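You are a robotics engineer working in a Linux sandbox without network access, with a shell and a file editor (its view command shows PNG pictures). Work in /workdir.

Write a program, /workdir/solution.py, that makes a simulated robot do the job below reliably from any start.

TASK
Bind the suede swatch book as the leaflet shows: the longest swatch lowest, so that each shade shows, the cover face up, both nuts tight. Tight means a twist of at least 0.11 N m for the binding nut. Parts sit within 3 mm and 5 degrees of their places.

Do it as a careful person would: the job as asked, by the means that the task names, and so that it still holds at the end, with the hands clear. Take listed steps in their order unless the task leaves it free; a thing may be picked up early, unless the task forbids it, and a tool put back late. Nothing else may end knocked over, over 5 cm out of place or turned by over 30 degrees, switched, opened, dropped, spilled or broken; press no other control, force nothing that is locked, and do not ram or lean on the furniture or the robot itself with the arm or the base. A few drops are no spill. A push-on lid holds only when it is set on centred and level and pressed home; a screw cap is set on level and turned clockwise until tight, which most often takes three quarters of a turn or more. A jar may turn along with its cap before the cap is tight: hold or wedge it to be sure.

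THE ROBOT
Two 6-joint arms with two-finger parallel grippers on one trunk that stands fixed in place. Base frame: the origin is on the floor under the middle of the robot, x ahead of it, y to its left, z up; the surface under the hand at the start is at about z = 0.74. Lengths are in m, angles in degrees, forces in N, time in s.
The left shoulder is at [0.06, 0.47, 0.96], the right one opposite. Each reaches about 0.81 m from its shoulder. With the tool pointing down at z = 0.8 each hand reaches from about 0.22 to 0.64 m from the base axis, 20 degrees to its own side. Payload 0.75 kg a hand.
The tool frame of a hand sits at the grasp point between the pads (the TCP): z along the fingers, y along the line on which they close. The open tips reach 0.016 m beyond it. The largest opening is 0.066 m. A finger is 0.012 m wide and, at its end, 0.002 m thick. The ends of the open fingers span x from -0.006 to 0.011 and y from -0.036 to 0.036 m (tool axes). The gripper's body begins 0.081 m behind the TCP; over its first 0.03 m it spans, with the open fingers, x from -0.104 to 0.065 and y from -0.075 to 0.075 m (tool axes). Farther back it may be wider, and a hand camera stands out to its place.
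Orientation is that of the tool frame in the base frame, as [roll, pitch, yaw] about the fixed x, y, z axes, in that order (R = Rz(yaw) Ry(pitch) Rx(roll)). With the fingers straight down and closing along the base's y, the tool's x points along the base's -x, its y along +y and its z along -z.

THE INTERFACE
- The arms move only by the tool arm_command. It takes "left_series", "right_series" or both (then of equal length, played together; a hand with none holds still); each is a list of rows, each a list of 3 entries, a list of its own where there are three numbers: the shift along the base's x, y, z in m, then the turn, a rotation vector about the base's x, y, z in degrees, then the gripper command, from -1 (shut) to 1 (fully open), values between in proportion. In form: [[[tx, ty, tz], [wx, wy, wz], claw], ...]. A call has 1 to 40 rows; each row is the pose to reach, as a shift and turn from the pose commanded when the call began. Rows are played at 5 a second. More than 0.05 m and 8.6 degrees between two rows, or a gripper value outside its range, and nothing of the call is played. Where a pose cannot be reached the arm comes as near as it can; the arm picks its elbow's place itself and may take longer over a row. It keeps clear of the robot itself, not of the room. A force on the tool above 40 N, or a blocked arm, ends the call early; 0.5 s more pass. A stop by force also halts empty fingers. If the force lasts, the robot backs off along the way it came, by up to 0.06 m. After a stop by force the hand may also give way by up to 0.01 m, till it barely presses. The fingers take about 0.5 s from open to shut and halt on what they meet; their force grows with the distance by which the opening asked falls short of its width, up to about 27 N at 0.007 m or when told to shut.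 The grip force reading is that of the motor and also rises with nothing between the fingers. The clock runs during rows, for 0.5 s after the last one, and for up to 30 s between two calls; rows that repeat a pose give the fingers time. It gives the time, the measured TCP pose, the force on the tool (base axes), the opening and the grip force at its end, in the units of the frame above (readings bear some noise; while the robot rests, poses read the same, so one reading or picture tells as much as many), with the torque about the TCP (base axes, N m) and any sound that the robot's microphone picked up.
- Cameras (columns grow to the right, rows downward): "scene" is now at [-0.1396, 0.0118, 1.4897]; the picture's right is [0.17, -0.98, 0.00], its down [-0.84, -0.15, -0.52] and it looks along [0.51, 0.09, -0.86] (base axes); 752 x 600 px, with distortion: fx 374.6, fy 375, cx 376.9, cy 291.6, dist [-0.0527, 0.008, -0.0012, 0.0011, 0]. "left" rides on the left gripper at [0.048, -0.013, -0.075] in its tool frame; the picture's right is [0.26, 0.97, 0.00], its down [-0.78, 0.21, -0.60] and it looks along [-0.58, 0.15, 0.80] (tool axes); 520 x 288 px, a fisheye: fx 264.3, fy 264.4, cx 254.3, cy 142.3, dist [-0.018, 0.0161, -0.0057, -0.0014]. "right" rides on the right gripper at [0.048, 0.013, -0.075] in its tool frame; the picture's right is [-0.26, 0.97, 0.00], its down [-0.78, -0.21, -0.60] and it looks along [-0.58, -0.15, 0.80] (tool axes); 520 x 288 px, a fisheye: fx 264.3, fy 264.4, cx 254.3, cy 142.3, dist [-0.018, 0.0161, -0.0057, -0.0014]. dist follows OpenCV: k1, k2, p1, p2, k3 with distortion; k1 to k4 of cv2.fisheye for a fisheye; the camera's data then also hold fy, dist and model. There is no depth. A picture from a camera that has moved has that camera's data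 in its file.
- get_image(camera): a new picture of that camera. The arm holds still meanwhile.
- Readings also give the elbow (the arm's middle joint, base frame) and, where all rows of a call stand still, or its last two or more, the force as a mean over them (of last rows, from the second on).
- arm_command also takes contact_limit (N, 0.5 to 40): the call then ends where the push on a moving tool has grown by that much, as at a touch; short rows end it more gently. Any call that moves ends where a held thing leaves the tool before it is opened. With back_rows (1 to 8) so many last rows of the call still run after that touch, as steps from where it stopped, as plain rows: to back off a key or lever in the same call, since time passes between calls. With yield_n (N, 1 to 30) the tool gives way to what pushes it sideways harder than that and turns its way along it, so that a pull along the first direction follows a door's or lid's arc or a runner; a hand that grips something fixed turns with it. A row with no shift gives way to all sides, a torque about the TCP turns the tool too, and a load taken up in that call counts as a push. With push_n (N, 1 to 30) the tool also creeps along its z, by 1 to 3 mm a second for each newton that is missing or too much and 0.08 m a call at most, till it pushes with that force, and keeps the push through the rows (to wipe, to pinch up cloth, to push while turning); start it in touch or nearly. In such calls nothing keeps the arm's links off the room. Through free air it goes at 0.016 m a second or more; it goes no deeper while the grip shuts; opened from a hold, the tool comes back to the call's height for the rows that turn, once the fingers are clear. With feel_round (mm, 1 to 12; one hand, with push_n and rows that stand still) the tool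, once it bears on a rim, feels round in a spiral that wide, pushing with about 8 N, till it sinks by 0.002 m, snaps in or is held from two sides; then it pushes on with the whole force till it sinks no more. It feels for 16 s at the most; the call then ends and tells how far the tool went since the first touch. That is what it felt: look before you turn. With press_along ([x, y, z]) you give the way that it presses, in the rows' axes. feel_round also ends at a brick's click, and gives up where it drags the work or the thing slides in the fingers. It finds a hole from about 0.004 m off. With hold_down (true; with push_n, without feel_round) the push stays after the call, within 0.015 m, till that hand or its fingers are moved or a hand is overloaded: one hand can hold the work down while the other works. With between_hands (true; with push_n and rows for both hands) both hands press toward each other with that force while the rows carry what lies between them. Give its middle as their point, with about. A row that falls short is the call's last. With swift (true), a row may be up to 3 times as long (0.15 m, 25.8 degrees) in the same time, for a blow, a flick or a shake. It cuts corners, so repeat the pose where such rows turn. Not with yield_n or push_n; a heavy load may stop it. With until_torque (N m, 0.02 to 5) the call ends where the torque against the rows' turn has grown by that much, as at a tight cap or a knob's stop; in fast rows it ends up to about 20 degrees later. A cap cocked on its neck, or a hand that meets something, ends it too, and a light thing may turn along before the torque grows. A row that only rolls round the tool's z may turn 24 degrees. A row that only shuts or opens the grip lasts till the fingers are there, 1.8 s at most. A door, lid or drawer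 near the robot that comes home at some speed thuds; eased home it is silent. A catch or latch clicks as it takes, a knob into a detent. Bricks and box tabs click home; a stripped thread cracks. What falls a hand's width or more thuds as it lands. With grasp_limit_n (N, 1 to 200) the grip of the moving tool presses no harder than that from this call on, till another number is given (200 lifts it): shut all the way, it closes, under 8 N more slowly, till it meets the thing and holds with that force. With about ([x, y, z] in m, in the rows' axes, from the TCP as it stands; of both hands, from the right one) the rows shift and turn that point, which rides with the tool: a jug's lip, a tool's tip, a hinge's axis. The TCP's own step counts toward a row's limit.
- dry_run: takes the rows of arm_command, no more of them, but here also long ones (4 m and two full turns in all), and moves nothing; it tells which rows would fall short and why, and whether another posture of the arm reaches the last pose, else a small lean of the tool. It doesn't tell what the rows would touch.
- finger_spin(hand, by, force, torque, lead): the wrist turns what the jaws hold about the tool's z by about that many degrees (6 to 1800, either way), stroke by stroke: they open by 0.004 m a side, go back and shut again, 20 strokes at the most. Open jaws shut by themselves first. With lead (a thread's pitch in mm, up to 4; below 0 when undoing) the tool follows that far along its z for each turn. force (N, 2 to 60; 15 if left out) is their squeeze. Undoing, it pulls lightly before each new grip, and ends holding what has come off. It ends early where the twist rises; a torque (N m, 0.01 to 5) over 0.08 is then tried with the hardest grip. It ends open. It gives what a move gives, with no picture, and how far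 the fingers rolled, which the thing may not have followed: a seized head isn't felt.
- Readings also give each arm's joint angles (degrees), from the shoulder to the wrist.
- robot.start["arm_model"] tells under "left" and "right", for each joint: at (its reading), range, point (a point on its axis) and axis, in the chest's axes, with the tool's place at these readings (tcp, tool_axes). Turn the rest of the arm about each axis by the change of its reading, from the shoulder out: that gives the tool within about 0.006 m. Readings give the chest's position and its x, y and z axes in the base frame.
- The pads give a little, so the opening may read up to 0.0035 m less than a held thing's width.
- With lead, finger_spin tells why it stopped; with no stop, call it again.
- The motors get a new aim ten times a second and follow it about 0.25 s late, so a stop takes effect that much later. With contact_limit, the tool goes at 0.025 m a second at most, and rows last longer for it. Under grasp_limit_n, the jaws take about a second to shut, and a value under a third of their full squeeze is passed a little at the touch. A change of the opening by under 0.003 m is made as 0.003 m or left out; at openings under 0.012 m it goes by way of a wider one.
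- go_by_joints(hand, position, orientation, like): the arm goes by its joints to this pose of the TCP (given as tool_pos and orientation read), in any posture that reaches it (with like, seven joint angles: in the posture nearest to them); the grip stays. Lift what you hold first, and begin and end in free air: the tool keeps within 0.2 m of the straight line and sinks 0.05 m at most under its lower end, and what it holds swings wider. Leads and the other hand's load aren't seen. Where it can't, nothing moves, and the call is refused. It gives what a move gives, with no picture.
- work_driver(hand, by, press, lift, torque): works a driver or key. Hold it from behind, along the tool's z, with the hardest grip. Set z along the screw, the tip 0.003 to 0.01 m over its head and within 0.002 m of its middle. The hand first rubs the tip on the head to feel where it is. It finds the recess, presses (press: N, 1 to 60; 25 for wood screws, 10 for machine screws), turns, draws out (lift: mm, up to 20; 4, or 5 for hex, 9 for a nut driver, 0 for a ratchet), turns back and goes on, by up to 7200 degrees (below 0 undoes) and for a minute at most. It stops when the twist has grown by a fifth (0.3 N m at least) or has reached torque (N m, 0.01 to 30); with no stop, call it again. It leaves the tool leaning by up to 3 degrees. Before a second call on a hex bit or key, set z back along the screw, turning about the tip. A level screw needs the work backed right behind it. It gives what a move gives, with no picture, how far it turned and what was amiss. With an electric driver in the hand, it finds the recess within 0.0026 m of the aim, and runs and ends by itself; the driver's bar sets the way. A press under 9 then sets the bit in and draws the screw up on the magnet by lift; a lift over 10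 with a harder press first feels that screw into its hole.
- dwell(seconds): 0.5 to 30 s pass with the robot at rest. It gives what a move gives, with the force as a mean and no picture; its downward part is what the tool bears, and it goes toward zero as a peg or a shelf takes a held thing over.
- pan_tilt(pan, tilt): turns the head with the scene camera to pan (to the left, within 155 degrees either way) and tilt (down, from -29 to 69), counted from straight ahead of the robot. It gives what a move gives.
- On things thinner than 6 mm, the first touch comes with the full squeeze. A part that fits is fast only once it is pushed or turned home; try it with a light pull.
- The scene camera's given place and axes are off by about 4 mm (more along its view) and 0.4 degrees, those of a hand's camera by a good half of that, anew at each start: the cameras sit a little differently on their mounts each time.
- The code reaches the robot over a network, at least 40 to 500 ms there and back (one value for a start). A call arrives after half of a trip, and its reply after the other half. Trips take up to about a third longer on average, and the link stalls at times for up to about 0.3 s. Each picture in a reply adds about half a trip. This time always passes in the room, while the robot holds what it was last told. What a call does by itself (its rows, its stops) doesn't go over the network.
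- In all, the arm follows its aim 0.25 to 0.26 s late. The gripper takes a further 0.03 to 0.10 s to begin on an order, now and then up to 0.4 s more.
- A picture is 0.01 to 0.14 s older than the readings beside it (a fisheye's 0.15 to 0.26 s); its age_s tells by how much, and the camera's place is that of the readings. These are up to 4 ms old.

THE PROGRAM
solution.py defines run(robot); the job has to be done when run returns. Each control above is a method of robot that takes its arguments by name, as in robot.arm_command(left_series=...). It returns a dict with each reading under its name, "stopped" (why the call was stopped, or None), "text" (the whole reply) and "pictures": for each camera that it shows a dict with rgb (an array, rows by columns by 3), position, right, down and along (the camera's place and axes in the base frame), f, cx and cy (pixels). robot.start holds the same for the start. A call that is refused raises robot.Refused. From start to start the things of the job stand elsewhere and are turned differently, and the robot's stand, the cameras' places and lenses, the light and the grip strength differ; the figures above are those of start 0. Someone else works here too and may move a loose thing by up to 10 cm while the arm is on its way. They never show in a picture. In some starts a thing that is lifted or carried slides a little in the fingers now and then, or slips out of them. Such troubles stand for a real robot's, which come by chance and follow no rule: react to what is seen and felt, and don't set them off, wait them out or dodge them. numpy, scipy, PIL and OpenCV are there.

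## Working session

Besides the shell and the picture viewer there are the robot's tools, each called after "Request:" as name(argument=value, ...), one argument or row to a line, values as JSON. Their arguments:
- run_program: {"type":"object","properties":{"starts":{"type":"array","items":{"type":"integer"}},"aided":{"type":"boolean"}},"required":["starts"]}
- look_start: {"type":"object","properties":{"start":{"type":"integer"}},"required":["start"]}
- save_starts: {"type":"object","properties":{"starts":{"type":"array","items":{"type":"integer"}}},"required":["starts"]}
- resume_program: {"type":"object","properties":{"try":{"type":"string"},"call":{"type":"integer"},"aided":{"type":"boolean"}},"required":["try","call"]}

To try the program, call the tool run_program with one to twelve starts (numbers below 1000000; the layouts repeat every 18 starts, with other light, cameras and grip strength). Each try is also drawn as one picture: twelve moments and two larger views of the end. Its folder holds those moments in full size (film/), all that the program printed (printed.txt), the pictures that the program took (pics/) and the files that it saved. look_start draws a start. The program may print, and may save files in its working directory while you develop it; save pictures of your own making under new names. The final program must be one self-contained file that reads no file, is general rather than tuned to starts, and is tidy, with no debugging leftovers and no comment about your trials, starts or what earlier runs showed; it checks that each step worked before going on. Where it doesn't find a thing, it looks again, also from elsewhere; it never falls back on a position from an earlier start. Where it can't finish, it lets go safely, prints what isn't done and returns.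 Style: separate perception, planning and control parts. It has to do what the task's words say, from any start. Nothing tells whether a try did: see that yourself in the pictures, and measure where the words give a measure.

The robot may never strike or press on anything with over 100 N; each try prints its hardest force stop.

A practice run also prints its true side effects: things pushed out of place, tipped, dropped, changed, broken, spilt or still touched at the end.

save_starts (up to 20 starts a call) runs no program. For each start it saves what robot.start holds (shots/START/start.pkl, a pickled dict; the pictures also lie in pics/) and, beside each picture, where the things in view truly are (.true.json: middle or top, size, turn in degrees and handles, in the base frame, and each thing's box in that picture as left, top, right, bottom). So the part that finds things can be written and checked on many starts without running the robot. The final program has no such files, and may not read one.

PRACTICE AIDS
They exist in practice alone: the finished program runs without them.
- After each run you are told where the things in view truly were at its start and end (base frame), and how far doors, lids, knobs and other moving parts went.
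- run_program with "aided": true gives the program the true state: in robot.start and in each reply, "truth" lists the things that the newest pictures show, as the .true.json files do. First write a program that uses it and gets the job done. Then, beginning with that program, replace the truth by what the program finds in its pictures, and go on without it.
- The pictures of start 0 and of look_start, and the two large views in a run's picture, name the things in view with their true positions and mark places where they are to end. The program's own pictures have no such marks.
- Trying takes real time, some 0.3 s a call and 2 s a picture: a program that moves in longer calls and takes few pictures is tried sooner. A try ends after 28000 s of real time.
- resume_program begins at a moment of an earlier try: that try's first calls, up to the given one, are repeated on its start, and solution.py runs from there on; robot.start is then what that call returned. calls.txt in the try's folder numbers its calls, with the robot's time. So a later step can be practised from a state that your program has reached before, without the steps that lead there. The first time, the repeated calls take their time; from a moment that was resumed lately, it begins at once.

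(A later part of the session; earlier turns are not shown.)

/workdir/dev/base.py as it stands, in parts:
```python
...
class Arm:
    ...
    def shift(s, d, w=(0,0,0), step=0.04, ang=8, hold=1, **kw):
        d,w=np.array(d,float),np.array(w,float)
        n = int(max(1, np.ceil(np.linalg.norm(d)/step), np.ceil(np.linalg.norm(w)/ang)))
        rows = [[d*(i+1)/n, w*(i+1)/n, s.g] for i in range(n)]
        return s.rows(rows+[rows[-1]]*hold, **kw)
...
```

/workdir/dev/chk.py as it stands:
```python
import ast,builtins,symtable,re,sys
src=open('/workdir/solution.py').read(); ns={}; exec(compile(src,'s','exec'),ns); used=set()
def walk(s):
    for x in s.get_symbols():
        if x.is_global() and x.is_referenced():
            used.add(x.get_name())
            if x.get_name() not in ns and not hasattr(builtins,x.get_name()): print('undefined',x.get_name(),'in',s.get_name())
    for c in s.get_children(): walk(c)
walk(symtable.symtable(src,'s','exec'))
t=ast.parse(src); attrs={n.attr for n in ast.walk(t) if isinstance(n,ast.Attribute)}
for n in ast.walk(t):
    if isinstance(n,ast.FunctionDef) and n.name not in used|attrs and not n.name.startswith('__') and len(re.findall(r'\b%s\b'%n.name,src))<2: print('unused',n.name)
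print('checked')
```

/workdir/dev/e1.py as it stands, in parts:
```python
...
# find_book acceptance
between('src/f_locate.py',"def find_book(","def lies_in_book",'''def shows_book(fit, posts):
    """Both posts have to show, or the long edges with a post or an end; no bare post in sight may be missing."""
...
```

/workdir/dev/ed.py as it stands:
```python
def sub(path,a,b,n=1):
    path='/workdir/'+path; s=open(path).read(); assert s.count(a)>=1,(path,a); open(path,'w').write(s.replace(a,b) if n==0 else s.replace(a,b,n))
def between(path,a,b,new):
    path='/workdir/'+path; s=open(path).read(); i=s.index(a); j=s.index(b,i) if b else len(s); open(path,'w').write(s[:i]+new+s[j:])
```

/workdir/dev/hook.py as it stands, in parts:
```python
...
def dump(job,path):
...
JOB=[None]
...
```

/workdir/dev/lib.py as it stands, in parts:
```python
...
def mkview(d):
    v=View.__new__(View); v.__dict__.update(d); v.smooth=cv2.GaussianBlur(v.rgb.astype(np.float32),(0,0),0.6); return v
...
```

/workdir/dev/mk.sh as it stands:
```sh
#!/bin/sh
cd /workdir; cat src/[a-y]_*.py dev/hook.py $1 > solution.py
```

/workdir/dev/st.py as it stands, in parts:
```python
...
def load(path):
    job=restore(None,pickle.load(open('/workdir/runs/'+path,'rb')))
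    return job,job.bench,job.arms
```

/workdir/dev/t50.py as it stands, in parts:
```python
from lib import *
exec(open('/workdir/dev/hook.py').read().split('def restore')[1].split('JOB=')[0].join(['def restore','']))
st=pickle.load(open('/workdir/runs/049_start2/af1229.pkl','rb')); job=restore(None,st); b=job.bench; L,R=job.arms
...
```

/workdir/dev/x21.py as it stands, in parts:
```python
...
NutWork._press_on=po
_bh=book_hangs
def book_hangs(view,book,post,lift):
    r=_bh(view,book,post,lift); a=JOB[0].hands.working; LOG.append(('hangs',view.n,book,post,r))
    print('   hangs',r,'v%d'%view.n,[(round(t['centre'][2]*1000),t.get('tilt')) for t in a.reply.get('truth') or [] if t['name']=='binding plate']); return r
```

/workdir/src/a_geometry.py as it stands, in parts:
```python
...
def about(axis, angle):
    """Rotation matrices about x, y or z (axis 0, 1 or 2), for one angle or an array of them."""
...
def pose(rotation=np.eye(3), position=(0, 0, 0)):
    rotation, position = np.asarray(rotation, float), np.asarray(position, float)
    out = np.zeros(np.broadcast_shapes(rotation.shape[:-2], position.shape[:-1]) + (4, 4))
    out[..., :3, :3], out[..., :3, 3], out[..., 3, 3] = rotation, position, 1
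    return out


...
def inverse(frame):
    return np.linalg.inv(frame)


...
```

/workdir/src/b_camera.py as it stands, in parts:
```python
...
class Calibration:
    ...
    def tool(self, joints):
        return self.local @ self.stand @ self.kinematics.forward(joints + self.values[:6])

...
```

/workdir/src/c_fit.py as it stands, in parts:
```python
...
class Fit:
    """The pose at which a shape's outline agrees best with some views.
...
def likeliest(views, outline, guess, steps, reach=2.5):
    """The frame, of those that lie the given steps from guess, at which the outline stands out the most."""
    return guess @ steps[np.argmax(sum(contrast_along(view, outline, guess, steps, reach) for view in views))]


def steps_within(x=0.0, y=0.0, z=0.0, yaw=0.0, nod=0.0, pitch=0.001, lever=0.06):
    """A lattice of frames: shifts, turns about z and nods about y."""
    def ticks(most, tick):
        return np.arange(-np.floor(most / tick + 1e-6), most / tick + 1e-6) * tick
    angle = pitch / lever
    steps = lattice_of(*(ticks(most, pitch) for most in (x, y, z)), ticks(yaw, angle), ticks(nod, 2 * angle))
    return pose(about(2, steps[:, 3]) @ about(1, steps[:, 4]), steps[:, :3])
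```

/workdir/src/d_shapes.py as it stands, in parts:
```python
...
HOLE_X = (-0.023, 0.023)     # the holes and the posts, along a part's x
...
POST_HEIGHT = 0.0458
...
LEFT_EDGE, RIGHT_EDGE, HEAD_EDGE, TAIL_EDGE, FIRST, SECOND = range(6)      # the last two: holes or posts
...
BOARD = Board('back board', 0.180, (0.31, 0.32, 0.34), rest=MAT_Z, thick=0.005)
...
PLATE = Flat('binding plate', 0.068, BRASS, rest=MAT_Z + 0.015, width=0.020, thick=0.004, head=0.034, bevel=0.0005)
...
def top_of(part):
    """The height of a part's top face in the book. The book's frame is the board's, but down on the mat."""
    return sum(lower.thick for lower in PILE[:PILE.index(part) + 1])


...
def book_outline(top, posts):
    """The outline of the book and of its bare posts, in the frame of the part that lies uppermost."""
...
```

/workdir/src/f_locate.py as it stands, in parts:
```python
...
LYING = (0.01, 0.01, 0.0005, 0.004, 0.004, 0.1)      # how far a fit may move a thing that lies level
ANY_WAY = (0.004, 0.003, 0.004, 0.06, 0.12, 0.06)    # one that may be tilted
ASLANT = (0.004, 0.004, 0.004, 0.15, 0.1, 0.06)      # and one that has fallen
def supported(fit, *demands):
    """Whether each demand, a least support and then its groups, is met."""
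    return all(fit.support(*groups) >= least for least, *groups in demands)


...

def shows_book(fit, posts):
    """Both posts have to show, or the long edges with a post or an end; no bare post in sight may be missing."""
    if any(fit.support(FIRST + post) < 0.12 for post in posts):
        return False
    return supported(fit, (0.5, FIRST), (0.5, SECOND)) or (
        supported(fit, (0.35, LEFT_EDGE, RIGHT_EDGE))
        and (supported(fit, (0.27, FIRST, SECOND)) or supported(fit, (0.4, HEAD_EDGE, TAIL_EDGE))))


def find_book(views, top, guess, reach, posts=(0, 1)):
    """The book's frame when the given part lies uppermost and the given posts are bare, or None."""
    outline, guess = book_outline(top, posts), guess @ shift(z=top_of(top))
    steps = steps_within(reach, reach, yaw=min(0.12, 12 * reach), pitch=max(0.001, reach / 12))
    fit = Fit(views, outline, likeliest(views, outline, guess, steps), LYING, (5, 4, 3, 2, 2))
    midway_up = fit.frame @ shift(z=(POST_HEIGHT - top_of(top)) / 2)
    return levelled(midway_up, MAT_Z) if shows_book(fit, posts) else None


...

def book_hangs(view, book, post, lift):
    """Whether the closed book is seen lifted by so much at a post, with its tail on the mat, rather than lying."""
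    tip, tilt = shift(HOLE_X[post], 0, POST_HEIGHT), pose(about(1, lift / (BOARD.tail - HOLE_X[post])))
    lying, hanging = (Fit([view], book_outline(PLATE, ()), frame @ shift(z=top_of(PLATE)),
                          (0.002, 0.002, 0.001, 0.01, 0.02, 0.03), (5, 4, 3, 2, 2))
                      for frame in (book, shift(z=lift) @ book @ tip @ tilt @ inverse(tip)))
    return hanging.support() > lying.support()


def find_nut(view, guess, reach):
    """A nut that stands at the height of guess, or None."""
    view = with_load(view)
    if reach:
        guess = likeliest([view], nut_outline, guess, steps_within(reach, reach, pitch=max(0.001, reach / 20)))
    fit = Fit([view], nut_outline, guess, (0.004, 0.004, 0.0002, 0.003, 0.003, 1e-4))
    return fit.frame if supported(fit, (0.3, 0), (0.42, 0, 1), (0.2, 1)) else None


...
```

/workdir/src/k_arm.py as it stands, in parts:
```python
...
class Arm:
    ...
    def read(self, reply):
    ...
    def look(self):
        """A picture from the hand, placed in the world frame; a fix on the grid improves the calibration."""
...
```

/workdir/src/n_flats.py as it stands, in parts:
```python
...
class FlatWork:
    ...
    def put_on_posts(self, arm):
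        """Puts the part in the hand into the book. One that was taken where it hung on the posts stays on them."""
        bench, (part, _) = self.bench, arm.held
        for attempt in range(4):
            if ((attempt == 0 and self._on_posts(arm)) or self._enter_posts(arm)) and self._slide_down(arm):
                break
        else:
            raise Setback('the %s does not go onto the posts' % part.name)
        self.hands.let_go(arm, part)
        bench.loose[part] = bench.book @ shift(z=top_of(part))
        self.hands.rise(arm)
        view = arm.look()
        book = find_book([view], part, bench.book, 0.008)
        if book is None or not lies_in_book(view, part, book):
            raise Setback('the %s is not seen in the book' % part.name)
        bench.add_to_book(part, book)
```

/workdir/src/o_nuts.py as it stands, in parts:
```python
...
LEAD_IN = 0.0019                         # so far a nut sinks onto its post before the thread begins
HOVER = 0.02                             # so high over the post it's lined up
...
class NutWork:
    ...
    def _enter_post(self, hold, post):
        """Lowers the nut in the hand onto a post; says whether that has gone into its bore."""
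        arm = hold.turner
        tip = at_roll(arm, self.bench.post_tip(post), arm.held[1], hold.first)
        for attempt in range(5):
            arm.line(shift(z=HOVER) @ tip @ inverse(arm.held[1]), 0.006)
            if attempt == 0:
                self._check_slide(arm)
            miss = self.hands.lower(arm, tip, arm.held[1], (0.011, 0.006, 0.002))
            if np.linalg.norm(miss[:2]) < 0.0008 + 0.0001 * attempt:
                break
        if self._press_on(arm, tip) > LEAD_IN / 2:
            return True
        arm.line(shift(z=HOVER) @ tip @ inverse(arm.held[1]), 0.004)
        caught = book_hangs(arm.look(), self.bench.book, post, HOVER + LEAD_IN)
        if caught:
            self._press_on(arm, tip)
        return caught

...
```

```bash
cd /workdir; cat > /tmp/e.py <<'E'
import sys; sys.path.insert(0,'/workdir/dev')
from ed import *
between('src/f_locate.py','def shows_book(','def find_book(','''def shows_book(fit, top):
    """A closed book is known by its edges; an open one by both posts, or by the long edges with a post or an end."""
    if top is PLATE:
        return supported(fit, (0.35, LEFT_EDGE, RIGHT_EDGE), (0.3, HEAD_EDGE, TAIL_EDGE))
    if fit.support(FIRST) < 0.12 or fit.support(SECOND) < 0.12:
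        return False
    return supported(fit, (0.5, FIRST), (0.5, SECOND)) or (
        supported(fit, (0.35, LEFT_EDGE, RIGHT_EDGE))
        and (supported(fit, (0.27, FIRST, SECOND)) or supported(fit, (0.4, HEAD_EDGE, TAIL_EDGE))))


''')
sub('src/f_locate.py','if shows_book(fit, posts) else','if shows_book(fit, top) else')
between('src/f_locate.py','def book_hangs(','def find_nut(','''def book_hangs(view, book, post, lift):
    """Whether the closed book is seen lifted at a post by so much or a little less, rather than lying on the mat."""
    def support(height):
        tip, tilt = shift(HOLE_X[post], 0, POST_HEIGHT), pose(about(1, height / (BOARD.tail - HOLE_X[post])))
        frame = shift(z=height) @ book @ tip @ tilt @ inverse(tip) @ shift(z=top_of(PLATE))
        return Fit([view], book_outline(PLATE, ()), frame, HANGING, (5, 4, 3, 2, 2)).support()
    return max(support(lift - give) for give in (0, 0.002, 0.004, 0.006)) > support(0)


''')
sub('src/f_locate.py','''ANY_WAY = (0.004''','''HANGING = (0.002, 0.002, 0.001, 0.01, 0.02, 0.03)    # one that is lifted at one end
ANY_WAY = (0.004''')
sub('src/o_nuts.py','''        caught = book_hangs(arm.look(), self.bench.book, post, HOVER + LEAD_IN)
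''','''        view = arm.look()
        caught = book_hangs(view, self.bench.book, post, (arm.tool @ arm.held[1] - tip)[2, 3] + LEAD_IN)
''')
E
python /tmp/e.py; cat dev/ed.py; grep -n "shows_book\|book_hangs\|def find_nut(\|def find_book(" src/*.py
python - <<'E'
s=open('/workdir/dev/x21.py').read()
s=s[:s.index('_bh=book_hangs')]+'''_bh=book_hangs
def book_hangs(view,book,post,lift):
    S=[]; _s=Fit.support
    def sp(self,*g): r=_s(self,*g); S.append(r); return r
    Fit.support=sp
    try: r=_bh(view,book,post,lift)
    finally: Fit.support=_s
    a=JOB[0].hands.working; T=[(round(t['centre'][2]*1000),t.get('tilt')) for t in a.reply.get('truth') or [] if t['name']=='binding plate']
    pickle.dump(({x:y for x,y in view.__dict__.items() if x!='smooth'},book,post,lift,a.tool@a.held[1],T),open('hang%d.pkl'%view.n,'wb'))
    print('   hangs',r,'v%d'%view.n,T,'lift %.1f'%(lift*1000),' '.join('%.2f'%x for x in S),'F',a.force); return r
'''
open('/workdir/dev/x21.py','w').write(s)
E
dev/mk.sh dev/x21.py; python dev/chk.py; awk 'length>120' src/*.py; sed -n '/^def shows_book/,/^def find_nut(/p' src/f_locate.py
```

```text
def sub(path,a,b,n=1):
    path='/workdir/'+path; s=open(path).read(); assert s.count(a)>=1,(path,a); open(path,'w').write(s.replace(a,b) if n==0 else s.replace(a,b,n))
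def between(path,a,b,new):
    path='/workdir/'+path; s=open(path).read(); i=s.index(a); j=s.index(b,i) if b else len(s); open(path,'w').write(s[:i]+new+s[j:])
src/f_locate.py:73:def shows_book(fit, top):
src/f_locate.py:84:def find_book(views, top, guess, reach, posts=(0, 1)):
src/f_locate.py:90:    return levelled(midway_up, MAT_Z) if shows_book(fit, top) else None
src/f_locate.py:101:def book_hangs(view, book, post, lift):
src/f_locate.py:110:def find_nut(view, guess, reach):
src/o_nuts.py:123:        caught = book_hangs(view, self.bench.book, post, (arm.tool @ arm.held[1] - tip)[2, 3] + LEAD_IN)
unused sg
unused restore
checked
def shows_book(fit, top):
    """A closed book is known by its edges; an open one by both posts, or by the long edges with a post or an end."""
    if top is PLATE:
        return supported(fit, (0.35, LEFT_EDGE, RIGHT_EDGE), (0.3, HEAD_EDGE, TAIL_EDGE))
    if fit.support(FIRST) < 0.12 or fit.support(SECOND) < 0.12:
        return False
    return supported(fit, (0.5, FIRST), (0.5, SECOND)) or (
        supported(fit, (0.35, LEFT_EDGE, RIGHT_EDGE))
        and (supported(fit, (0.27, FIRST, SECOND)) or supported(fit, (0.4, HEAD_EDGE, TAIL_EDGE))))


def find_book(views, top, guess, reach, posts=(0, 1)):
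    """The book's frame when the given part lies uppermost and the given posts are bare, or None."""
    outline, guess = book_outline(top, posts), guess @ shift(z=top_of(top))
    steps = steps_within(reach, reach, yaw=min(0.12, 12 * reach), pitch=max(0.001, reach / 12))
    fit = Fit(views, outline, likeliest(views, outline, guess, steps), LYING, (5, 4, 3, 2, 2))
    midway_up = fit.frame @ shift(z=(POST_HEIGHT - top_of(top)) / 2)
    return levelled(midway_up, MAT_Z) if shows_book(fit, top) else None


def lies_in_book(view, part, book):
    """Whether a part that has been let go on the posts lies level and right down."""
    seat = book @ shift(z=top_of(part))
    fit = Fit([view], part.sides, seat, (0.001, 0.001, 0.003, 0.01, 0.05, 0.02))
    heights = apply(inverse(seat) @ fit.frame, lattice_of(HOLE_X, [0], [0]))[:, 2]
    return supported(fit, (0.3, LEFT_EDGE, RIGHT_EDGE)) and heights.max() < 0.004


def book_hangs(view, book, post, lift):
    """Whether the closed book is seen lifted at a post by so much or a little less, rather than lying on the mat."""
    def support(height):
        tip, tilt = shift(HOLE_X[post], 0, POST_HEIGHT), pose(about(1, height / (BOARD.tail - HOLE_X[post])))
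        frame = shift(z=height) @ book @ tip @ tilt @ inverse(tip) @ shift(z=top_of(PLATE))
        return Fit([view], book_outline(PLATE, ()), frame, HANGING, (5, 4, 3, 2, 2)).support()
    return max(support(lift - give) for give in (0, 0.002, 0.004, 0.006)) > support(0)


def find_nut(view, guess, reach):
```

Request:
run_program(
  starts=[222,227,236,208],
  aided=true,
)

```text
start 222: the program ran to its end; ended at 1632 s after 1016 calls; force stops 0; side effects: none; picture: runs/066_start222/film.png
truly, at the start (base frame, m): back board middle [0.405, 0.059, 0.763], turned -128.0 degrees; brown swatch middle [0.459, -0.203, 0.758], turned -91.0 degrees; red swatch middle [0.413, 0.275, 0.758], turned -86.0 degrees; orange swatch middle [0.309, -0.2, 0.758], turned -91.0 degrees; beige swatch middle [0.563, 0.285, 0.758], turned -86.0 degrees; green swatch middle [0.338, 0.27, 0.758], turned -86.0 degrees; blue swatch middle [0.534, -0.204, 0.758], turned -91.0 degrees; grey swatch middle [0.488, 0.28, 0.758], turned -86.0 degrees; front cover middle [0.384, -0.202, 0.758], turned -91.0 degrees; binding plate middle [0.531, 0.026, 0.757], turned -91.0 degrees; binding nut middle [0.652, 0.276, 0.746], turned 60.0 degrees; binding nut middle [0.479, 0.177, 0.746], turned 116.0 degrees; swatch rack middle [0.421, -0.202, 0.748], turned -91.0 degrees; swatch rack middle [0.45, 0.278, 0.748], turned -86.0 degrees; plate rest middle [0.531, 0.026, 0.747], turned -91.0 degrees; swatch book leaflet middle [0.679, 0.02, 0.885], turned -90.0 degrees
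truly, at the end (base frame, m): back board middle [0.362, 0.048, 0.763], turned -109.0 degrees; brown swatch middle [0.364, 0.048, 0.748], turned -108.0 degrees; red swatch middle [0.366, 0.056, 0.751], turned -109.0 degrees; orange swatch middle [0.368, 0.061, 0.755], turned -109.0 degrees; beige swatch middle [0.369, 0.066, 0.758], turned -109.0 degrees; green swatch middle [0.371, 0.072, 0.762], turned -109.0 degrees; blue swatch middle [0.373, 0.078, 0.765], turned -109.0 degrees; grey swatch middle [0.375, 0.084, 0.768], turned -109.0 degrees; front cover middle [0.377, 0.089, 0.772], turned -110.0 degrees; binding plate middle [0.38, 0.098, 0.776], turned -109.0 degrees; binding nut middle [0.372, 0.076, 0.784], turned -161.0 degrees; binding nut middle [0.387, 0.119, 0.784], turned -52.0 degrees; brass letter middle [0.392, 0.452, 0.763], turned -90.0 degrees; brass type middle [0.392, 0.504, 0.763], turned -90.0 degrees; brass type middle [0.392, 0.556, 0.763], turned -90.0 degrees; brass type middle [0.392, 0.608, 0.763], turned -90.0 degrees
Setback: the beige swatch is not seen in the book.
  at t=353.8
   post 0 depth 2.1 nut in hand [ 1.4  0.5 19.1]
   -- turned, and called shallow
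   hangs True v115 [(787, 5)] lift 13.7 0.48 0.58 0.59 0.62 0.52 F [ 0.8 -3.4 -9.7]
   post 0 depth 1.0 nut in hand [ 1.4  0.5 19.1]
   post 1 depth 2.3 nut in hand [-1.2  0.5 20.2]
   -- turned, and called shallow
   hangs False v145 [(790, 6)] lift 11.6 0.26 0.20 0.17 0.26 0.29 F [  6.8 -13.2 -11.3]
Setback: the left arm did not finish its move: stopped in row 6 (left hand): the held thing left the tool; the commanded pose is now the measured one.
  at t=1200.5
The book is bound and both nuts are tight.

start 227: the program ran to its end; ended at 1567 s after 893 calls; force stops 1, the hardest at 40 N; side effects: none; picture: runs/066_start227/film.png
truly, at the start (base frame, m): back board middle [0.373, 0.152, 0.763], turned 55.0 degrees; brown swatch middle [0.463, -0.108, 0.758], turned -87.0 degrees; red swatch middle [0.403, 0.374, 0.758], turned -83.0 degrees; orange swatch middle [0.313, -0.115, 0.758], turned -87.0 degrees; beige swatch middle [0.552, 0.391, 0.758], turned -83.0 degrees; green swatch middle [0.329, 0.365, 0.758], turned -83.0 degrees; blue swatch middle [0.538, -0.105, 0.758], turned -87.0 degrees; grey swatch middle [0.478, 0.382, 0.758], turned -83.0 degrees; front cover middle [0.388, -0.111, 0.758], turned -87.0 degrees; binding plate middle [0.528, 0.212, 0.757], turned -90.0 degrees; binding nut middle [0.372, 0.017, 0.746], turned 153.0 degrees; binding nut middle [0.513, 0.085, 0.746], turned -162.0 degrees; swatch rack middle [0.44, 0.378, 0.748], turned -83.0 degrees; plate rest middle [0.528, 0.212, 0.747], turned -90.0 degrees; knurled nut middle [0.448, 0.552, 0.754], turned 90.0 degrees; brass letter middle [0.392, 0.552, 0.763], turned -90.0 degrees
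truly, at the end (base frame, m): back board middle [0.395, 0.131, 0.763], turned 129.0 degrees; brown swatch middle [0.396, 0.129, 0.748], turned 130.0 degrees; red swatch middle [0.4, 0.124, 0.751], turned 130.0 degrees; orange swatch middle [0.404, 0.119, 0.755], turned 130.0 degrees; beige swatch middle [0.408, 0.115, 0.758], turned 130.0 degrees; green swatch middle [0.412, 0.11, 0.762], turned 130.0 degrees; blue swatch middle [0.416, 0.106, 0.765], turned 130.0 degrees; grey swatch middle [0.419, 0.102, 0.769], turned 130.0 degrees; front cover middle [0.423, 0.097, 0.772], turned 130.0 degrees; binding plate middle [0.429, 0.09, 0.776], turned 129.0 degrees; binding nut middle [0.443, 0.072, 0.784], turned 11.0 degrees; binding nut middle [0.414, 0.108, 0.79], turned -7.0 degrees; brass letter middle [0.392, 0.552, 0.763], turned -90.0 degrees; brass type middle [0.392, 0.604, 0.763], turned -90.0 degrees; knurled nut middle [0.448, 0.552, 0.754], turned 90.0 degrees; swatch rack middle [0.44, 0.378, 0.748], turned -83.0 degrees
Setback: the binding plate is not seen in the book.
  at t=617.7
Setback: the fingers do not get down beside the binding plate.
  at t=683.7
Setback: the fingers do not get down beside the binding plate.
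  at t=759.4
   post 0 depth 2.0 nut in hand [ 0.3  0.2 17.6]
   -- turned, and called shallow
   hangs True v148 [(789, 6)] lift 15.8 0.68 0.52 0.53 0.51 0.39 F [  5.7  -8.0 -10.2]
   post 0 depth 1.3 nut in hand [ 0.3  0.2 17.6]
   post 1 depth -0.2 nut in hand [ 0.8  0.1 18.4]
   hangs False v175 [(776, 0)] lift 20.8 0.23 0.27 0.38 0.45 0.68 F [ 2.1 -1.6 -4.6]
   post 1 depth 1.9 nut in hand [ 0.8  0.1 18.5]
   -- called shallow
   hangs False v178 [(776, 0)] lift 21.2 0.23 0.24 0.37 0.41 0.68 F [ 4.3 -4.1 -3.8]
   post 1 depth 0.6 nut in hand [ 0.5 -0.0 17.0]
   hangs False v181 [(790, 6)] lift 12.9 0.30 0.29 0.30 0.19 0.40 F [  2.5  -7.0 -10.0]
Setback: the book is not where it was.
  at t=1355.4
Setback: the left arm did not finish its move: stopped in row 24 (left hand): the force on the tool passed its limit at 40 N (the readings are from after the stop); the commanded pose is now the measured one.
  at t=1374.4
Setback: the book is out of reach.
  at t=1437.6
Setback: the book is out of reach.
  at t=1463.3
Setback: the book is out of reach.
  at t=1489.6
Setback: the book is out of reach.
  at t=1511.6
Setback: the book is out of reach.
  at t=1536.4
Setback: the book is out of reach.
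Not done: the nut on post 2 is not tight.

start 236: the program ran to its end; ended at 1736 s after 1003 calls; force stops 1, the hardest at 40 N; side effects: none; picture: runs/066_start236/film.png
truly, at the start (base frame, m): back board middle [0.354, 0.109, 0.763], turned -102.0 degrees; brown swatch middle [0.467, -0.094, 0.758], turned -89.0 degrees; red swatch middle [0.383, 0.343, 0.758], turned -71.0 degrees; orange swatch middle [0.317, -0.097, 0.758], turned -89.0 degrees; beige swatch middle [0.525, 0.392, 0.758], turned -71.0 degrees; green swatch middle [0.312, 0.319, 0.758], turned -71.0 degrees; blue swatch middle [0.542, -0.092, 0.758], turned -89.0 degrees; grey swatch middle [0.454, 0.368, 0.758], turned -71.0 degrees; front cover middle [0.392, -0.095, 0.758], turned -89.0 degrees; binding plate middle [0.528, 0.146, 0.757], turned -89.0 degrees; binding nut middle [0.438, 0.128, 0.746], turned -137.0 degrees; binding nut middle [0.613, -0.146, 0.746], turned -29.0 degrees; swatch rack middle [0.429, -0.095, 0.748], turned -89.0 degrees; plate rest middle [0.528, 0.146, 0.747], turned -89.0 degrees; swatch rack middle [0.419, 0.355, 0.748], turned -71.0 degrees; swatch book leaflet middle [0.661, 0.175, 0.885], turned -90.0 degrees
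truly, at the end (base frame, m): back board middle [0.397, 0.146, 0.763], turned -164.0 degrees; brown swatch middle [0.398, 0.147, 0.748], turned -164.0 degrees; red swatch middle [0.405, 0.148, 0.751], turned -163.0 degrees; orange swatch middle [0.41, 0.149, 0.755], turned -163.0 degrees; beige swatch middle [0.416, 0.152, 0.758], turned -163.0 degrees; green swatch middle [0.422, 0.153, 0.762], turned -163.0 degrees; blue swatch middle [0.428, 0.155, 0.765], turned -163.0 degrees; grey swatch middle [0.433, 0.157, 0.769], turned -163.0 degrees; front cover middle [0.438, 0.159, 0.772], turned -164.0 degrees; binding plate middle [0.448, 0.162, 0.776], turned -164.0 degrees; binding nut middle [0.47, 0.167, 0.784], turned 128.0 degrees; binding nut middle [0.425, 0.154, 0.784], turned 42.0 degrees; brass letter middle [0.392, 0.552, 0.763], turned -90.0 degrees; brass type middle [0.392, 0.604, 0.763], turned -90.0 degrees; knurled nut middle [0.448, 0.552, 0.754], turned 90.0 degrees; brass type middle [0.392, 0.656, 0.763], turned -90.0 degrees
Setback: the grey swatch does not go onto the posts.
  at t=602.8
   post 0 depth 2.3 nut in hand [ 1.8  0.2 19.7]
   -- turned, and called shallow
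   hangs True v131 [(788, 5)] lift 14.9 0.14 0.53 0.63 0.61 0.54 F [  1.2  -4.1 -11.4]
   post 0 depth 1.1 nut in hand [ 1.8  0.2 19.7]
Setback: the nut is not where it was.
  at t=1125.3
Setback: the nut is askew in the hand.
  at t=1190.5
   post 1 depth 2.2 nut in hand [ 1.6  0.1 17.8]
   -- turned, and called shallow
   hangs False v172 [(791, 6)] lift 12.7 0.23 0.31 0.29 0.27 0.35 F [  0.4  -4.6 -11.7]
Setback: the book is not where it was.
  at t=1351.4
Setback: the left arm did not finish its move: stopped in row 11 (left hand): the force on the tool passed its limit at 40 N (the readings are from after the stop); the commanded pose is now the measured one.
  at t=1361.3
The book is bound and both nuts are tight.

start 208: the program ran to its end; ended at 1366 s after 928 calls; force stops 0; side effects: none; picture: runs/066_start208/film.png
truly, at the start (base frame, m): back board middle [0.398, 0.123, 0.763], turned -86.0 degrees; brown swatch middle [0.466, -0.096, 0.758], turned -88.0 degrees; red swatch middle [0.402, 0.381, 0.758], turned -69.0 degrees; orange swatch middle [0.316, -0.1, 0.758], turned -88.0 degrees; beige swatch middle [0.542, 0.433, 0.758], turned -69.0 degrees; green swatch middle [0.332, 0.354, 0.758], turned -69.0 degrees; blue swatch middle [0.541, -0.093, 0.758], turned -88.0 degrees; grey swatch middle [0.472, 0.407, 0.758], turned -69.0 degrees; front cover middle [0.391, -0.098, 0.758], turned -88.0 degrees; binding plate middle [0.472, 0.136, 0.757], turned -97.0 degrees; binding nut middle [0.652, -0.171, 0.746], turned -130.0 degrees; binding nut middle [0.302, 0.156, 0.746], turned -77.0 degrees; swatch rack middle [0.429, -0.097, 0.748], turned -88.0 degrees; plate rest middle [0.472, 0.136, 0.747], turned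 -97.0 degrees; swatch rack middle [0.437, 0.394, 0.748], turned -69.0 degrees; swatch book leaflet middle [0.672, 0.129, 0.885], turned -90.0 degrees
truly, at the end (base frame, m): back board middle [0.364, 0.086, 0.763], turned -101.0 degrees; brown swatch middle [0.364, 0.088, 0.748], turned -100.0 degrees; red swatch middle [0.366, 0.094, 0.751], turned -99.0 degrees; orange swatch middle [0.367, 0.1, 0.755], turned -100.0 degrees; beige swatch middle [0.368, 0.106, 0.758], turned -100.0 degrees; green swatch middle [0.369, 0.111, 0.762], turned -100.0 degrees; blue swatch middle [0.37, 0.117, 0.765], turned -100.0 degrees; grey swatch middle [0.371, 0.123, 0.769], turned -100.0 degrees; front cover middle [0.372, 0.129, 0.772], turned -100.0 degrees; binding plate middle [0.373, 0.138, 0.776], turned -101.0 degrees; binding nut middle [0.369, 0.116, 0.784], turned -13.0 degrees; binding nut middle [0.378, 0.161, 0.784], turned 31.0 degrees; brass letter middle [0.392, 0.552, 0.763], turned -90.0 degrees; brass type middle [0.392, 0.604, 0.763], turned -90.0 degrees; knurled nut middle [0.448, 0.552, 0.754], turned 90.0 degrees; swatch rack middle [0.437, 0.394, 0.748], turned -69.0 degrees
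   post 0 depth 0.5 nut in hand [ 3.5 -0.3 19.0]
   hangs False v107 [(775, 0)] lift 22.7 0.28 0.27 0.26 0.27 0.75 F [ 3.7 -4.4 -3.8]
   post 0 depth -0.5 nut in hand [ 3.6 -0.4 19.9]
   hangs False v110 [(775, 0)] lift 18.8 0.22 0.22 0.30 0.33 0.73 F [-0.3 -0.6 -3.9]
   post 0 depth 1.4 nut in hand [ 3.6 -0.3 19.7]
   -- turned, and called shallow
   hangs True v113 [(788, 5)] lift 15.3 0.87 0.88 0.89 0.89 0.40 F [ 0.4 -3.6 -9.3]
   post 0 depth 0.8 nut in hand [ 3.6 -0.3 19.7]
   post 1 depth 2.1 nut in hand [ 1.6 -0.3 18.0]
   -- turned, and called shallow
   hangs True v144 [(790, 6)] lift 11.3 0.17 0.21 0.25 0.47 0.42 F [  4.8  -9.1 -11.4]
   post 1 depth 1.5 nut in hand [ 1.6 -0.3 18.0]
The book is bound and both nuts are tight.
```

```bash
cd /workdir/dev; cat lib.py | head -40; cat > t87.py <<'E'
from lib import *
import glob
for f in sorted(glob.glob('/workdir/runs/066_*/hang*.pkl')):
    d,book,post,lift,nut,T=pickle.load(open(f,'rb')); v=mkview(d)
    tip=shift(HOLE_X[post],0,POST_HEIGHT); off=(nut-book@tip)[:3,3]+[0,0,LEAD_IN]
    def sup(off,search=0):
        tilt=pose(about(1,off[2]/(BOARD.tail-HOLE_X[post])))
        fr=shift(*off)@book@tip@tilt@inverse(tip)@shift(z=top_of(PLATE)); o=book_outline(PLATE,())
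        if search: fr=likeliest([v],o,fr,steps_within(search,search,yaw=0.04))
        return Fit([v],o,fr,HANGING,(5,4,3,2,2)).support()
    print(f[18:],post,T,off*1000,'lying %.2f %.2f'%(sup(0*off),sup(0*off,.003)),'hang',' '.join('%.2f'%sup(off-[0,0,g]) for g in (-.002,0,.002,.004)),'| search',' '.join('%.2f'%sup(off-[0,0,g],.003) for g in (0,.002,.004)))
E
python t87.py
```

```text
import glob,pickle,sys,json
for f in sorted(glob.glob('/workdir/src/[a-y]_*.py')): exec(compile(open(f).read(),f,'exec'))
np.set_printoptions(precision=2,suppress=True,linewidth=220,sign=' ',floatmode='fixed')
rp=lambda r,s: pose(Rotation.from_euler('xyz',r[s+'_orientation'],degrees=True).as_matrix(),r[s+'_tool_pos'])
def mkview(d):
    v=View.__new__(View); v.__dict__.update(d); v.smooth=cv2.GaussianBlur(v.rgb.astype(np.float32),(0,0),0.6); return v
def views(path):
    return [(mkview(e[2]),)+tuple(e[3:])+(e[1],) for e in pickle.load(open(path,'rb')) if e[0]=='view']
def sheet(ims,cols,path='/tmp/a.png',labels=None):
    ims=[np.ascontiguousarray(i[:,:,::-1]) for i in ims]
    for k,i in enumerate(ims): cv2.putText(i,str(labels[k] if labels is not None else k),(4,14),0,0.5,(0,255,255),1)
    ims+=[ims[0]*0]*(-len(ims)%cols)
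    cv2.imwrite(path,np.vstack([np.hstack(ims[i:i+cols]) for i in range(0,len(ims),cols)]))
def ortho(v,frame,half,res=0.0001):
    "resample the picture on the xy plane of frame"
    xs=np.arange(-half[0],half[0],res); ys=np.arange(half[1],-half[1],-res)
    X,Y=np.meshgrid(xs,ys); px=v.pixels(apply(frame,np.stack([X,Y,0*X],-1).reshape(-1,3))).reshape(X.shape+(2,)).astype(np.float32)
    return cv2.remap(v.rgb,px,None,cv2.INTER_CUBIC)
def crop(v,u,vv,h=30,z=7):
    return cv2.resize(cv2.getRectSubPix(v.rgb,(2*h,2*h),(float(u),float(vv))),None,fx=z,fy=z,interpolation=cv2.INTER_CUBIC)
def draw(v,outline,frame,z=2,im=None,col=(0,255,255),box=None):
    box=box or (0,0,v.rgb.shape[1],v.rgb.shape[0])
    if im is None: im=cv2.resize(v.rgb[box[1]:box[3],box[0]:box[2]],None,fx=z,fy=z,interpolation=cv2.INTER_CUBIC)
    for q in v.pixels(apply(frame,outline(apply(inverse(frame),v.pose[:3,3]))[:,:3])): cv2.circle(im,(int((q[0]-box[0]+.5)*z),int((q[1]-box[1]+.5)*z)),0 if z<3 else 1,col,-1)
    return im
def show(F): return np.array([*(F[:3,3]*1000),*np.degrees(turn_of(F[:3,:3]@about(2,-yaw_of(F))))[:2],np.degrees(yaw_of(F))])
def tframe(t,part):
    yaw=np.radians(t['yaw']); return flat_pose(*t['centre'][:2],part.rest+part.thick,yaw)@shift(-(part.head+part.tail)/2)
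def plot(panels,w=1400,h=110,path='/tmp/a.png'):
    "panels: list of (label,[series...]); all series of a panel share a scale"
    out=[]
    for label,ss in panels:
        im=np.full((h,w,3),255,np.uint8); lo=min(np.nanmin(s) for s in ss); hi=max(np.nanmax(s) for s in ss)+1e-9
        for s,c in zip(ss,((0,0,0),(0,0,255),(255,0,0),(0,150,0))):
            p=np.stack([np.linspace(5,w-5,len(s)),h-5-(np.asarray(s)-lo)/(hi-lo)*(h-10)],1).astype(np.int32); cv2.polylines(im,[p],False,c,1,cv2.LINE_AA)
        cv2.putText(im,'%s [%.2f %.2f]'%(label,lo,hi),(4,12),0,0.45,(0,90,0),1); im[-1]=160; out.append(im)
    cv2.imwrite(path,np.vstack(out))
start208/hang107.pkl 0 [(775, 0)] [ 0.56 -2.36 22.72] lying 0.75 0.75 hang 0.28 0.27 0.26 0.28 | search 0.29 0.24 0.26
start208/hang110.pkl 0 [(775, 0)] [-2.31  0.20 18.84] lying 0.73 0.73 hang 0.34 0.26 0.13 0.12 | search 0.33 0.34 0.32
start208/hang113.pkl 0 [(788, 5)] [-4.34 -1.60 15.33] lying 0.40 0.56 hang 0.86 0.87 0.88 0.46 | search 0.87 0.88 0.88
start208/hang144.pkl 1 [(790, 6)] [-6.73 -1.48 11.30] lying 0.42 0.56 hang 0.54 0.73 0.73 0.75 | search 0.71 0.71 0.79
start222/hang115.pkl 0 [(787, 5)] [-4.79 -1.43 13.66] lying 0.52 0.53 hang 0.66 0.66 0.66 0.67 | search 0.66 0.66 0.67
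start222/hang145.pkl 1 [(790, 6)] [-6.83 -0.88 11.61] lying 0.29 0.47 hang 0.70 0.70 0.70 0.75 | search 0.70 0.70 0.74
start227/hang148.pkl 0 [(789, 6)] [-5.79 -2.87 15.85] lying 0.39 0.38 hang 0.81 0.81 0.82 0.38 | search 0.81 0.82 0.81
start227/hang175.pkl 1 [(776, 0)] [  0.28   0.33  20.75] lying 0.68 0.68 hang 0.39 0.31 0.27 0.14 | search 0.40 0.43 0.44
start227/hang178.pkl 1 [(776, 0)] [-0.07 -1.03 21.24] lying 0.68 0.69 hang 0.37 0.36 0.36 0.38 | search 0.36 0.45 0.48
start227/hang181.pkl 1 [(790, 6)] [-4.83 -1.92 12.92] lying 0.40 0.35 hang 0.81 0.82 0.81 0.82 | search 0.82 0.82 0.82
start236/hang131.pkl 0 [(788, 5)] [-5.99 -2.40 14.86] lying 0.54 0.47 hang 0.67 0.68 0.68 0.69 | search 0.68 0.68 0.57
start236/hang172.pkl 1 [(791, 6)] [-7.53 -1.34 12.72] lying 0.35 0.33 hang 0.75 0.83 0.83 0.55 | search 0.83 0.83 0.54
```

```bash
cd /workdir; cat > /tmp/e.py <<'E'
import sys; sys.path.insert(0,'/workdir/dev')
from ed import *
between('src/f_locate.py','def book_hangs(','def find_nut(','''def book_hangs(view, book, post, nut):
    """Whether the closed book is seen hanging by a post from a lifted nut, its tail on the mat, rather than lying."""
    tip = shift(HOLE_X[post], 0, POST_HEIGHT)

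    def support(lift):
        tilt = pose(about(1, lift[2] / (BOARD.tail - HOLE_X[post])))
        frame = shift(*lift) @ book @ tip @ tilt @ inverse(tip) @ shift(z=top_of(PLATE))
        return Fit([view], book_outline(PLATE, ()), frame, HANGING, (5, 4, 3, 2, 2)).support()
    to_nut = (nut - book @ tip)[:3, 3]
    return max(support(to_nut + [0, 0, z]) for z in (0.002, 0, -0.002)) > support(np.zeros(3))


''')
sub('src/o_nuts.py','book_hangs(view, self.bench.book, post, (arm.tool @ arm.held[1] - tip)[2, 3] + LEAD_IN)','book_hangs(view, self.bench.book, post, arm.tool @ arm.held[1])')
E
python /tmp/e.py; cd dev; cat > t88.py <<'E'
from lib import *
for f in sorted(glob.glob('/workdir/runs/066_*/hang*.pkl')):
    d,book,post,lift,nut,T=pickle.load(open(f,'rb')); print(T,book_hangs(mkview(d),book,post,nut))
E
python t88.py; cd ..; awk '/===== _bindbinding/{f=1} /===== _fasten0/{f=0} f' runs/066_start227/trace.txt | cut -c1-150 | head -120
```

```text
[(775, 0)] False
[(775, 0)] False
[(788, 5)] True
[(790, 6)] True
[(787, 5)] True
[(790, 6)] True
[(789, 6)] True
[(776, 0)] False
[(776, 0)] False
[(790, 6)] True
[(788, 5)] True
[(791, 6)] True
===== _bindbinding t=576.4
take left binding plate t=576 stretch 0.406
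  find_flat v93 binding plate [ 1.2 -0.2  0.1 -0.0 -0.0 -1.0] 0.83 0.91 0.82 0.93 0.57 0.56
  find_flat v94 binding plate [-0.1  0.1  0.0  0.0 -0.1 -0.0] 0.85 0.88 0.61 0.91 0.57 0.35
    glide z24.3 [ 0.5  0.6  1.8  0.1 -0.3 -0.1] F [-2.2  0.7  2.4]
    glide z19.3 [ 1.1  0.3  0.9  0.1 -0.4 -0.1] F [-2.2  0.1  2.0]
    glide z15.3 [ 0.0  1.3  0.3  0.2 -0.1  0.2] F [-0.9  1.6  2.3]
  find_held v95 binding plate [ 0.2 -0.1 -0.1 -0.2 -0.5  0.3] 0.80 0.84 0.62 0.93 0.66 0.33
put_on_posts left t=591 stretch 0.500
_enter_posts left t=591 stretch 0.500
  find_book v96 front cover [ 0.2 -0.6  0.0  0.0  0.0  0.1] 0.59 0.96 0.96 0.94 0.42 0.45
  find_held v97 binding plate [-0.1  0.0  0.7 -2.2 -0.5 -0.0] 0.76 0.71 0.80 0.85 0.44 0.19
    glide z60.8 [ 1.1 -0.2  0.3 -0.0  0.3 -0.2] F [-0.7  0.0  2.0]
    glide z55.8 [-0.5 -0.6 -1.5 -0.3  0.8  0.0] F [-3.5  3.8  1.0]
    glide z52.8 [-0.3  0.6  0.1 -0.1  0.7  0.2] F [-1.4  0.3  1.8]
_work_down left t=608 stretch 0.409
    glide z44.3 [ 0.5  1.0  4.7 -0.3  0.4  0.5] F [-5.6  5.8 10.6]
    wiggle F [-2.7  2.5  1.5]
  find_held v98 binding plate [-0.4 -0.1  1.4  0.5 -1.6 -0.4] 0.66 0.88 0.79 0.96 0.50 0.21
 -> _work_down True
 -> _enter_posts True
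_work_down left t=612 stretch 0.409
    glide z42.5 [ 0.2 -0.5  0.3 -0.5 -1.1  0.5] F [-2.5  2.8  3.8]
  find_held v99 binding plate [ 0.1 -0.0 -0.1 -0.3  0.4 -0.1] 0.61 0.89 0.76 0.95 0.28 0.44
 -> _work_down True
  find_book v100 binding plate [ 0.9 -3.9  0.0  0.0  0.0  1.8] 0.75 0.72 0.81 0.84 0.37 0.51
  lies_in_book False [-0.5  0.1  2.6 -0.3 -3.5  0.3] 0.85
  SETBACK the binding plate is not seen in the book
 ! put_on_posts Setback('the binding plate is not seen in the book')
##### afresh t=617.7 back 343 84 763 y-105 t0; brown 343 86 748 y-105 t0; red 344 92 751 y-105 t0; orange 347 97 754 y-105 t0; beige 348 103 758 y-105
  survey v101 front 0.46 nuts 0.85 binding 0.98
  survey v102 front 0.46
  survey v103 front 0.46
stock book [ 346.0  138.8 -103.2] binding [ 352.4  134.7  777.0 -106.5] nuts [502.0  86.0] [366.0  18.0]
  survey v104
  survey v105
  find_astray v105 binding plate [ 0.2 -3.7  1.5 -5.2 -1.4  1.4] 0.80 0.74 0.88 0.88 0.50 0.49
  find_book v105 binding plate [ 0.2 -3.6  0.0  0.0  0.0  1.6] 0.74 0.60 0.78 0.63 0.26 0.34
  find_book v107 front cover [ 0.6 -3.8  0.0  0.0  0.0  1.6] 0.62 0.84 0.80 0.86 0.41 0.34
take left binding plate t=656 stretch 0.493
  find_flat v108 binding plate [ 0.1  0.2 -0.3  0.1  0.0  0.1] 0.94 0.73 0.93 0.91 0.69 0.32
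  find_flat v109 binding plate [-0.1  0.0 -0.4  0.1  0.0 -0.2] 0.96 0.48 0.89 0.85 0.55 0.52
    glide z42.9 [ 0.7  0.2  1.0  0.0  0.1 -0.1] F [-1.6  2.1  2.8]
    glide z37.9 [-0.2  0.1 -0.6 -0.0  0.3  0.1] F [-2.4  5.2  2.4]
    glide z33.9 [0.8 0.3 2.4 0.1 0.2 0.0] F [-2.7  3.6  4.8]
  find_flat v110 binding plate [-0.0 -0.1  0.0  0.1 -0.0 -0.0] 0.95 0.46 0.89 0.87 0.54 0.47
    glide z42.9 [ 0.1 -1.1 -0.4 -0.4  0.1  0.0] F [-2.3  2.9  2.2]
    glide z37.9 [ 0.1  0.5 -0.2 -0.0  0.1 -0.2] F [-1.8  2.1  2.6]
    glide z33.9 [0.1 0.1 1.6 0.0 0.1 0.0] F [-2.2  3.4  4.3]
  find_flat v111 binding plate [ 0.0  0.1 -0.0  0.1 -0.0  0.1] 0.95 0.56 0.89 0.91 0.53 0.41
    glide z42.9 [ 0.7 -0.5 -0.7 -0.4  0.0 -0.0] F [-2.6  2.2  1.3]
    glide z37.9 [ 0.5  0.9  1.1 -0.1  0.1 -0.2] F [0.0 1.2 1.9]
    glide z33.9 [ 0.0  0.1  1.6 -0.3  0.3  0.1] F [-0.5  2.4  6.3]
  SETBACK the fingers do not get down beside the binding plate
 ! take Setback('the fingers do not get down beside the binding plate')
##### afresh t=683.7 back 343 84 763 y-105 t0; brown 343 86 748 y-105 t0; red 344 92 751 y-105 t0; orange 347 97 754 y-105 t0; beige 348 103 758 y-105
  survey v112 front 0.46 nuts 0.85 binding 0.98
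  survey v113 front 0.46
  survey v114 front 0.46
stock book [ 346.0  138.8 -103.2] binding [ 348.8  135.6  778.5 -105.1] nuts [502.0  86.0] [366.0  18.0]
  survey v115
  survey v116
  find_astray v116 binding plate [-0.2  0.2  0.8 -8.0  1.0  0.2] 0.84 0.88 0.72 0.34 0.41 0.46
  find_book v116 binding plate [-0.3  0.2  0.0  0.0  0.0 -0.1] 0.76 0.62 0.77 0.54 0.33 0.28
  find_book v118 front cover [-0.0 -0.1  0.0  0.0  0.0 -0.0] 0.60 0.89 0.79 0.84 0.33 0.34
take left binding plate t=725 stretch 0.439
  find_flat v119 binding plate [ 0.5  0.3 -1.4  0.0 -0.0  0.3] 0.95 0.90 0.53 nan 0.50 0.39
  find_flat v120 binding plate [-0.3 -0.1 -1.4  0.1  0.1 -0.0] 0.92 0.81 0.27 0.74 0.30 0.35
    glide z40.0 [-0.4 -0.9 -1.7 -0.7  0.5 -0.0] F [-3.9  2.7  1.9]
    glide z35.0 [-0.4 -1.4  2.4 -0.6  0.6 -0.0] F [-4.3  5.5  7.1]
    glide z31.0 [ 0.2  0.5  7.3 -0.3  0.4  0.2] F [-3.9  4.2 14.0]
  find_flat v121 binding plate [ 0.5  0.8 -0.3  0.0  0.1 -0.8] 0.97 0.90 0.24 0.52 0.31 0.48
    glide z39.5 [-0.1 -0.5 -2.2 -0.3 -0.1  0.1] F [-3.6  2.0  2.7]
    glide z34.5 [ 0.2 -1.0  2.4 -0.2 -0.2  0.1] F [-4.3  3.3  7.7]
    glide z30.5 [ 0.2 -1.1  6.0 -0.0 -0.3  0.1] F [-6.0  5.7 13.5]
  find_flat v122 binding plate [ 1.4  0.6 -0.1  0.0  0.1 -0.1] 0.97 0.92 0.20 0.87 0.12 0.18
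    glide z39.2 [-0.7 -1.0 -1.9 -0.3 -0.1  0.2] F [-4.0  3.9  3.5]
    glide z34.2 [-0.1 -1.1  3.0 -0.1 -0.3  0.1] F [-5.1  4.7  8.4]
    glide z30.2 [ 0.3  0.3  7.3  0.2 -0.3 -0.1] F [-5.4  5.9 14.6]
  SETBACK the fingers do not get down beside the binding plate
 ! take Setback('the fingers do not get down beside the binding plate')
##### afresh t=759.4 back 346 82 764 y-106 t3; brown 346 84 749 y-106 t3; red 347 90 752 y-106 t3; orange 349 95 755 y-106 t3; beige 351 101 759 y-106
  survey v123 front 0.41 nuts 0.84 binding 0.98
  survey v124 front 0.41
  survey v125 front 0.44
  survey v126 front 0.44
  survey v127 front 0.44
  survey v128 front 0.44
  survey v129 front 0.44
stock book [ 346.2  136.7 -104.0] binding [ 349.1  135.7  779.3 -105.0] nuts [500.0  86.0] [360.0  18.0]
  survey v130
  survey v131
  find_astray v131 binding plate [ 2.5  3.1 -0.9 10.3 -0.0 -1.2] 0.74 0.63 0.55 0.93 0.53 0.54
  find_book v131 binding plate [ 1.5  3.6  0.0  0.0  0.0 -1.2] 0.89 0.58 0.68 0.54 0.30 0.42
  find_book v133 binding plate [0.5 0.0 0.0 0.0 0.0 0.0] 0.51 0.62 0.76 0.75 nan nan
  find_nut_on_post v133  NONE 0.29 0.20 nan nan nan nan
  find_nut_on_post v133  NONE 0.16 0.34 nan nan nan nan
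```

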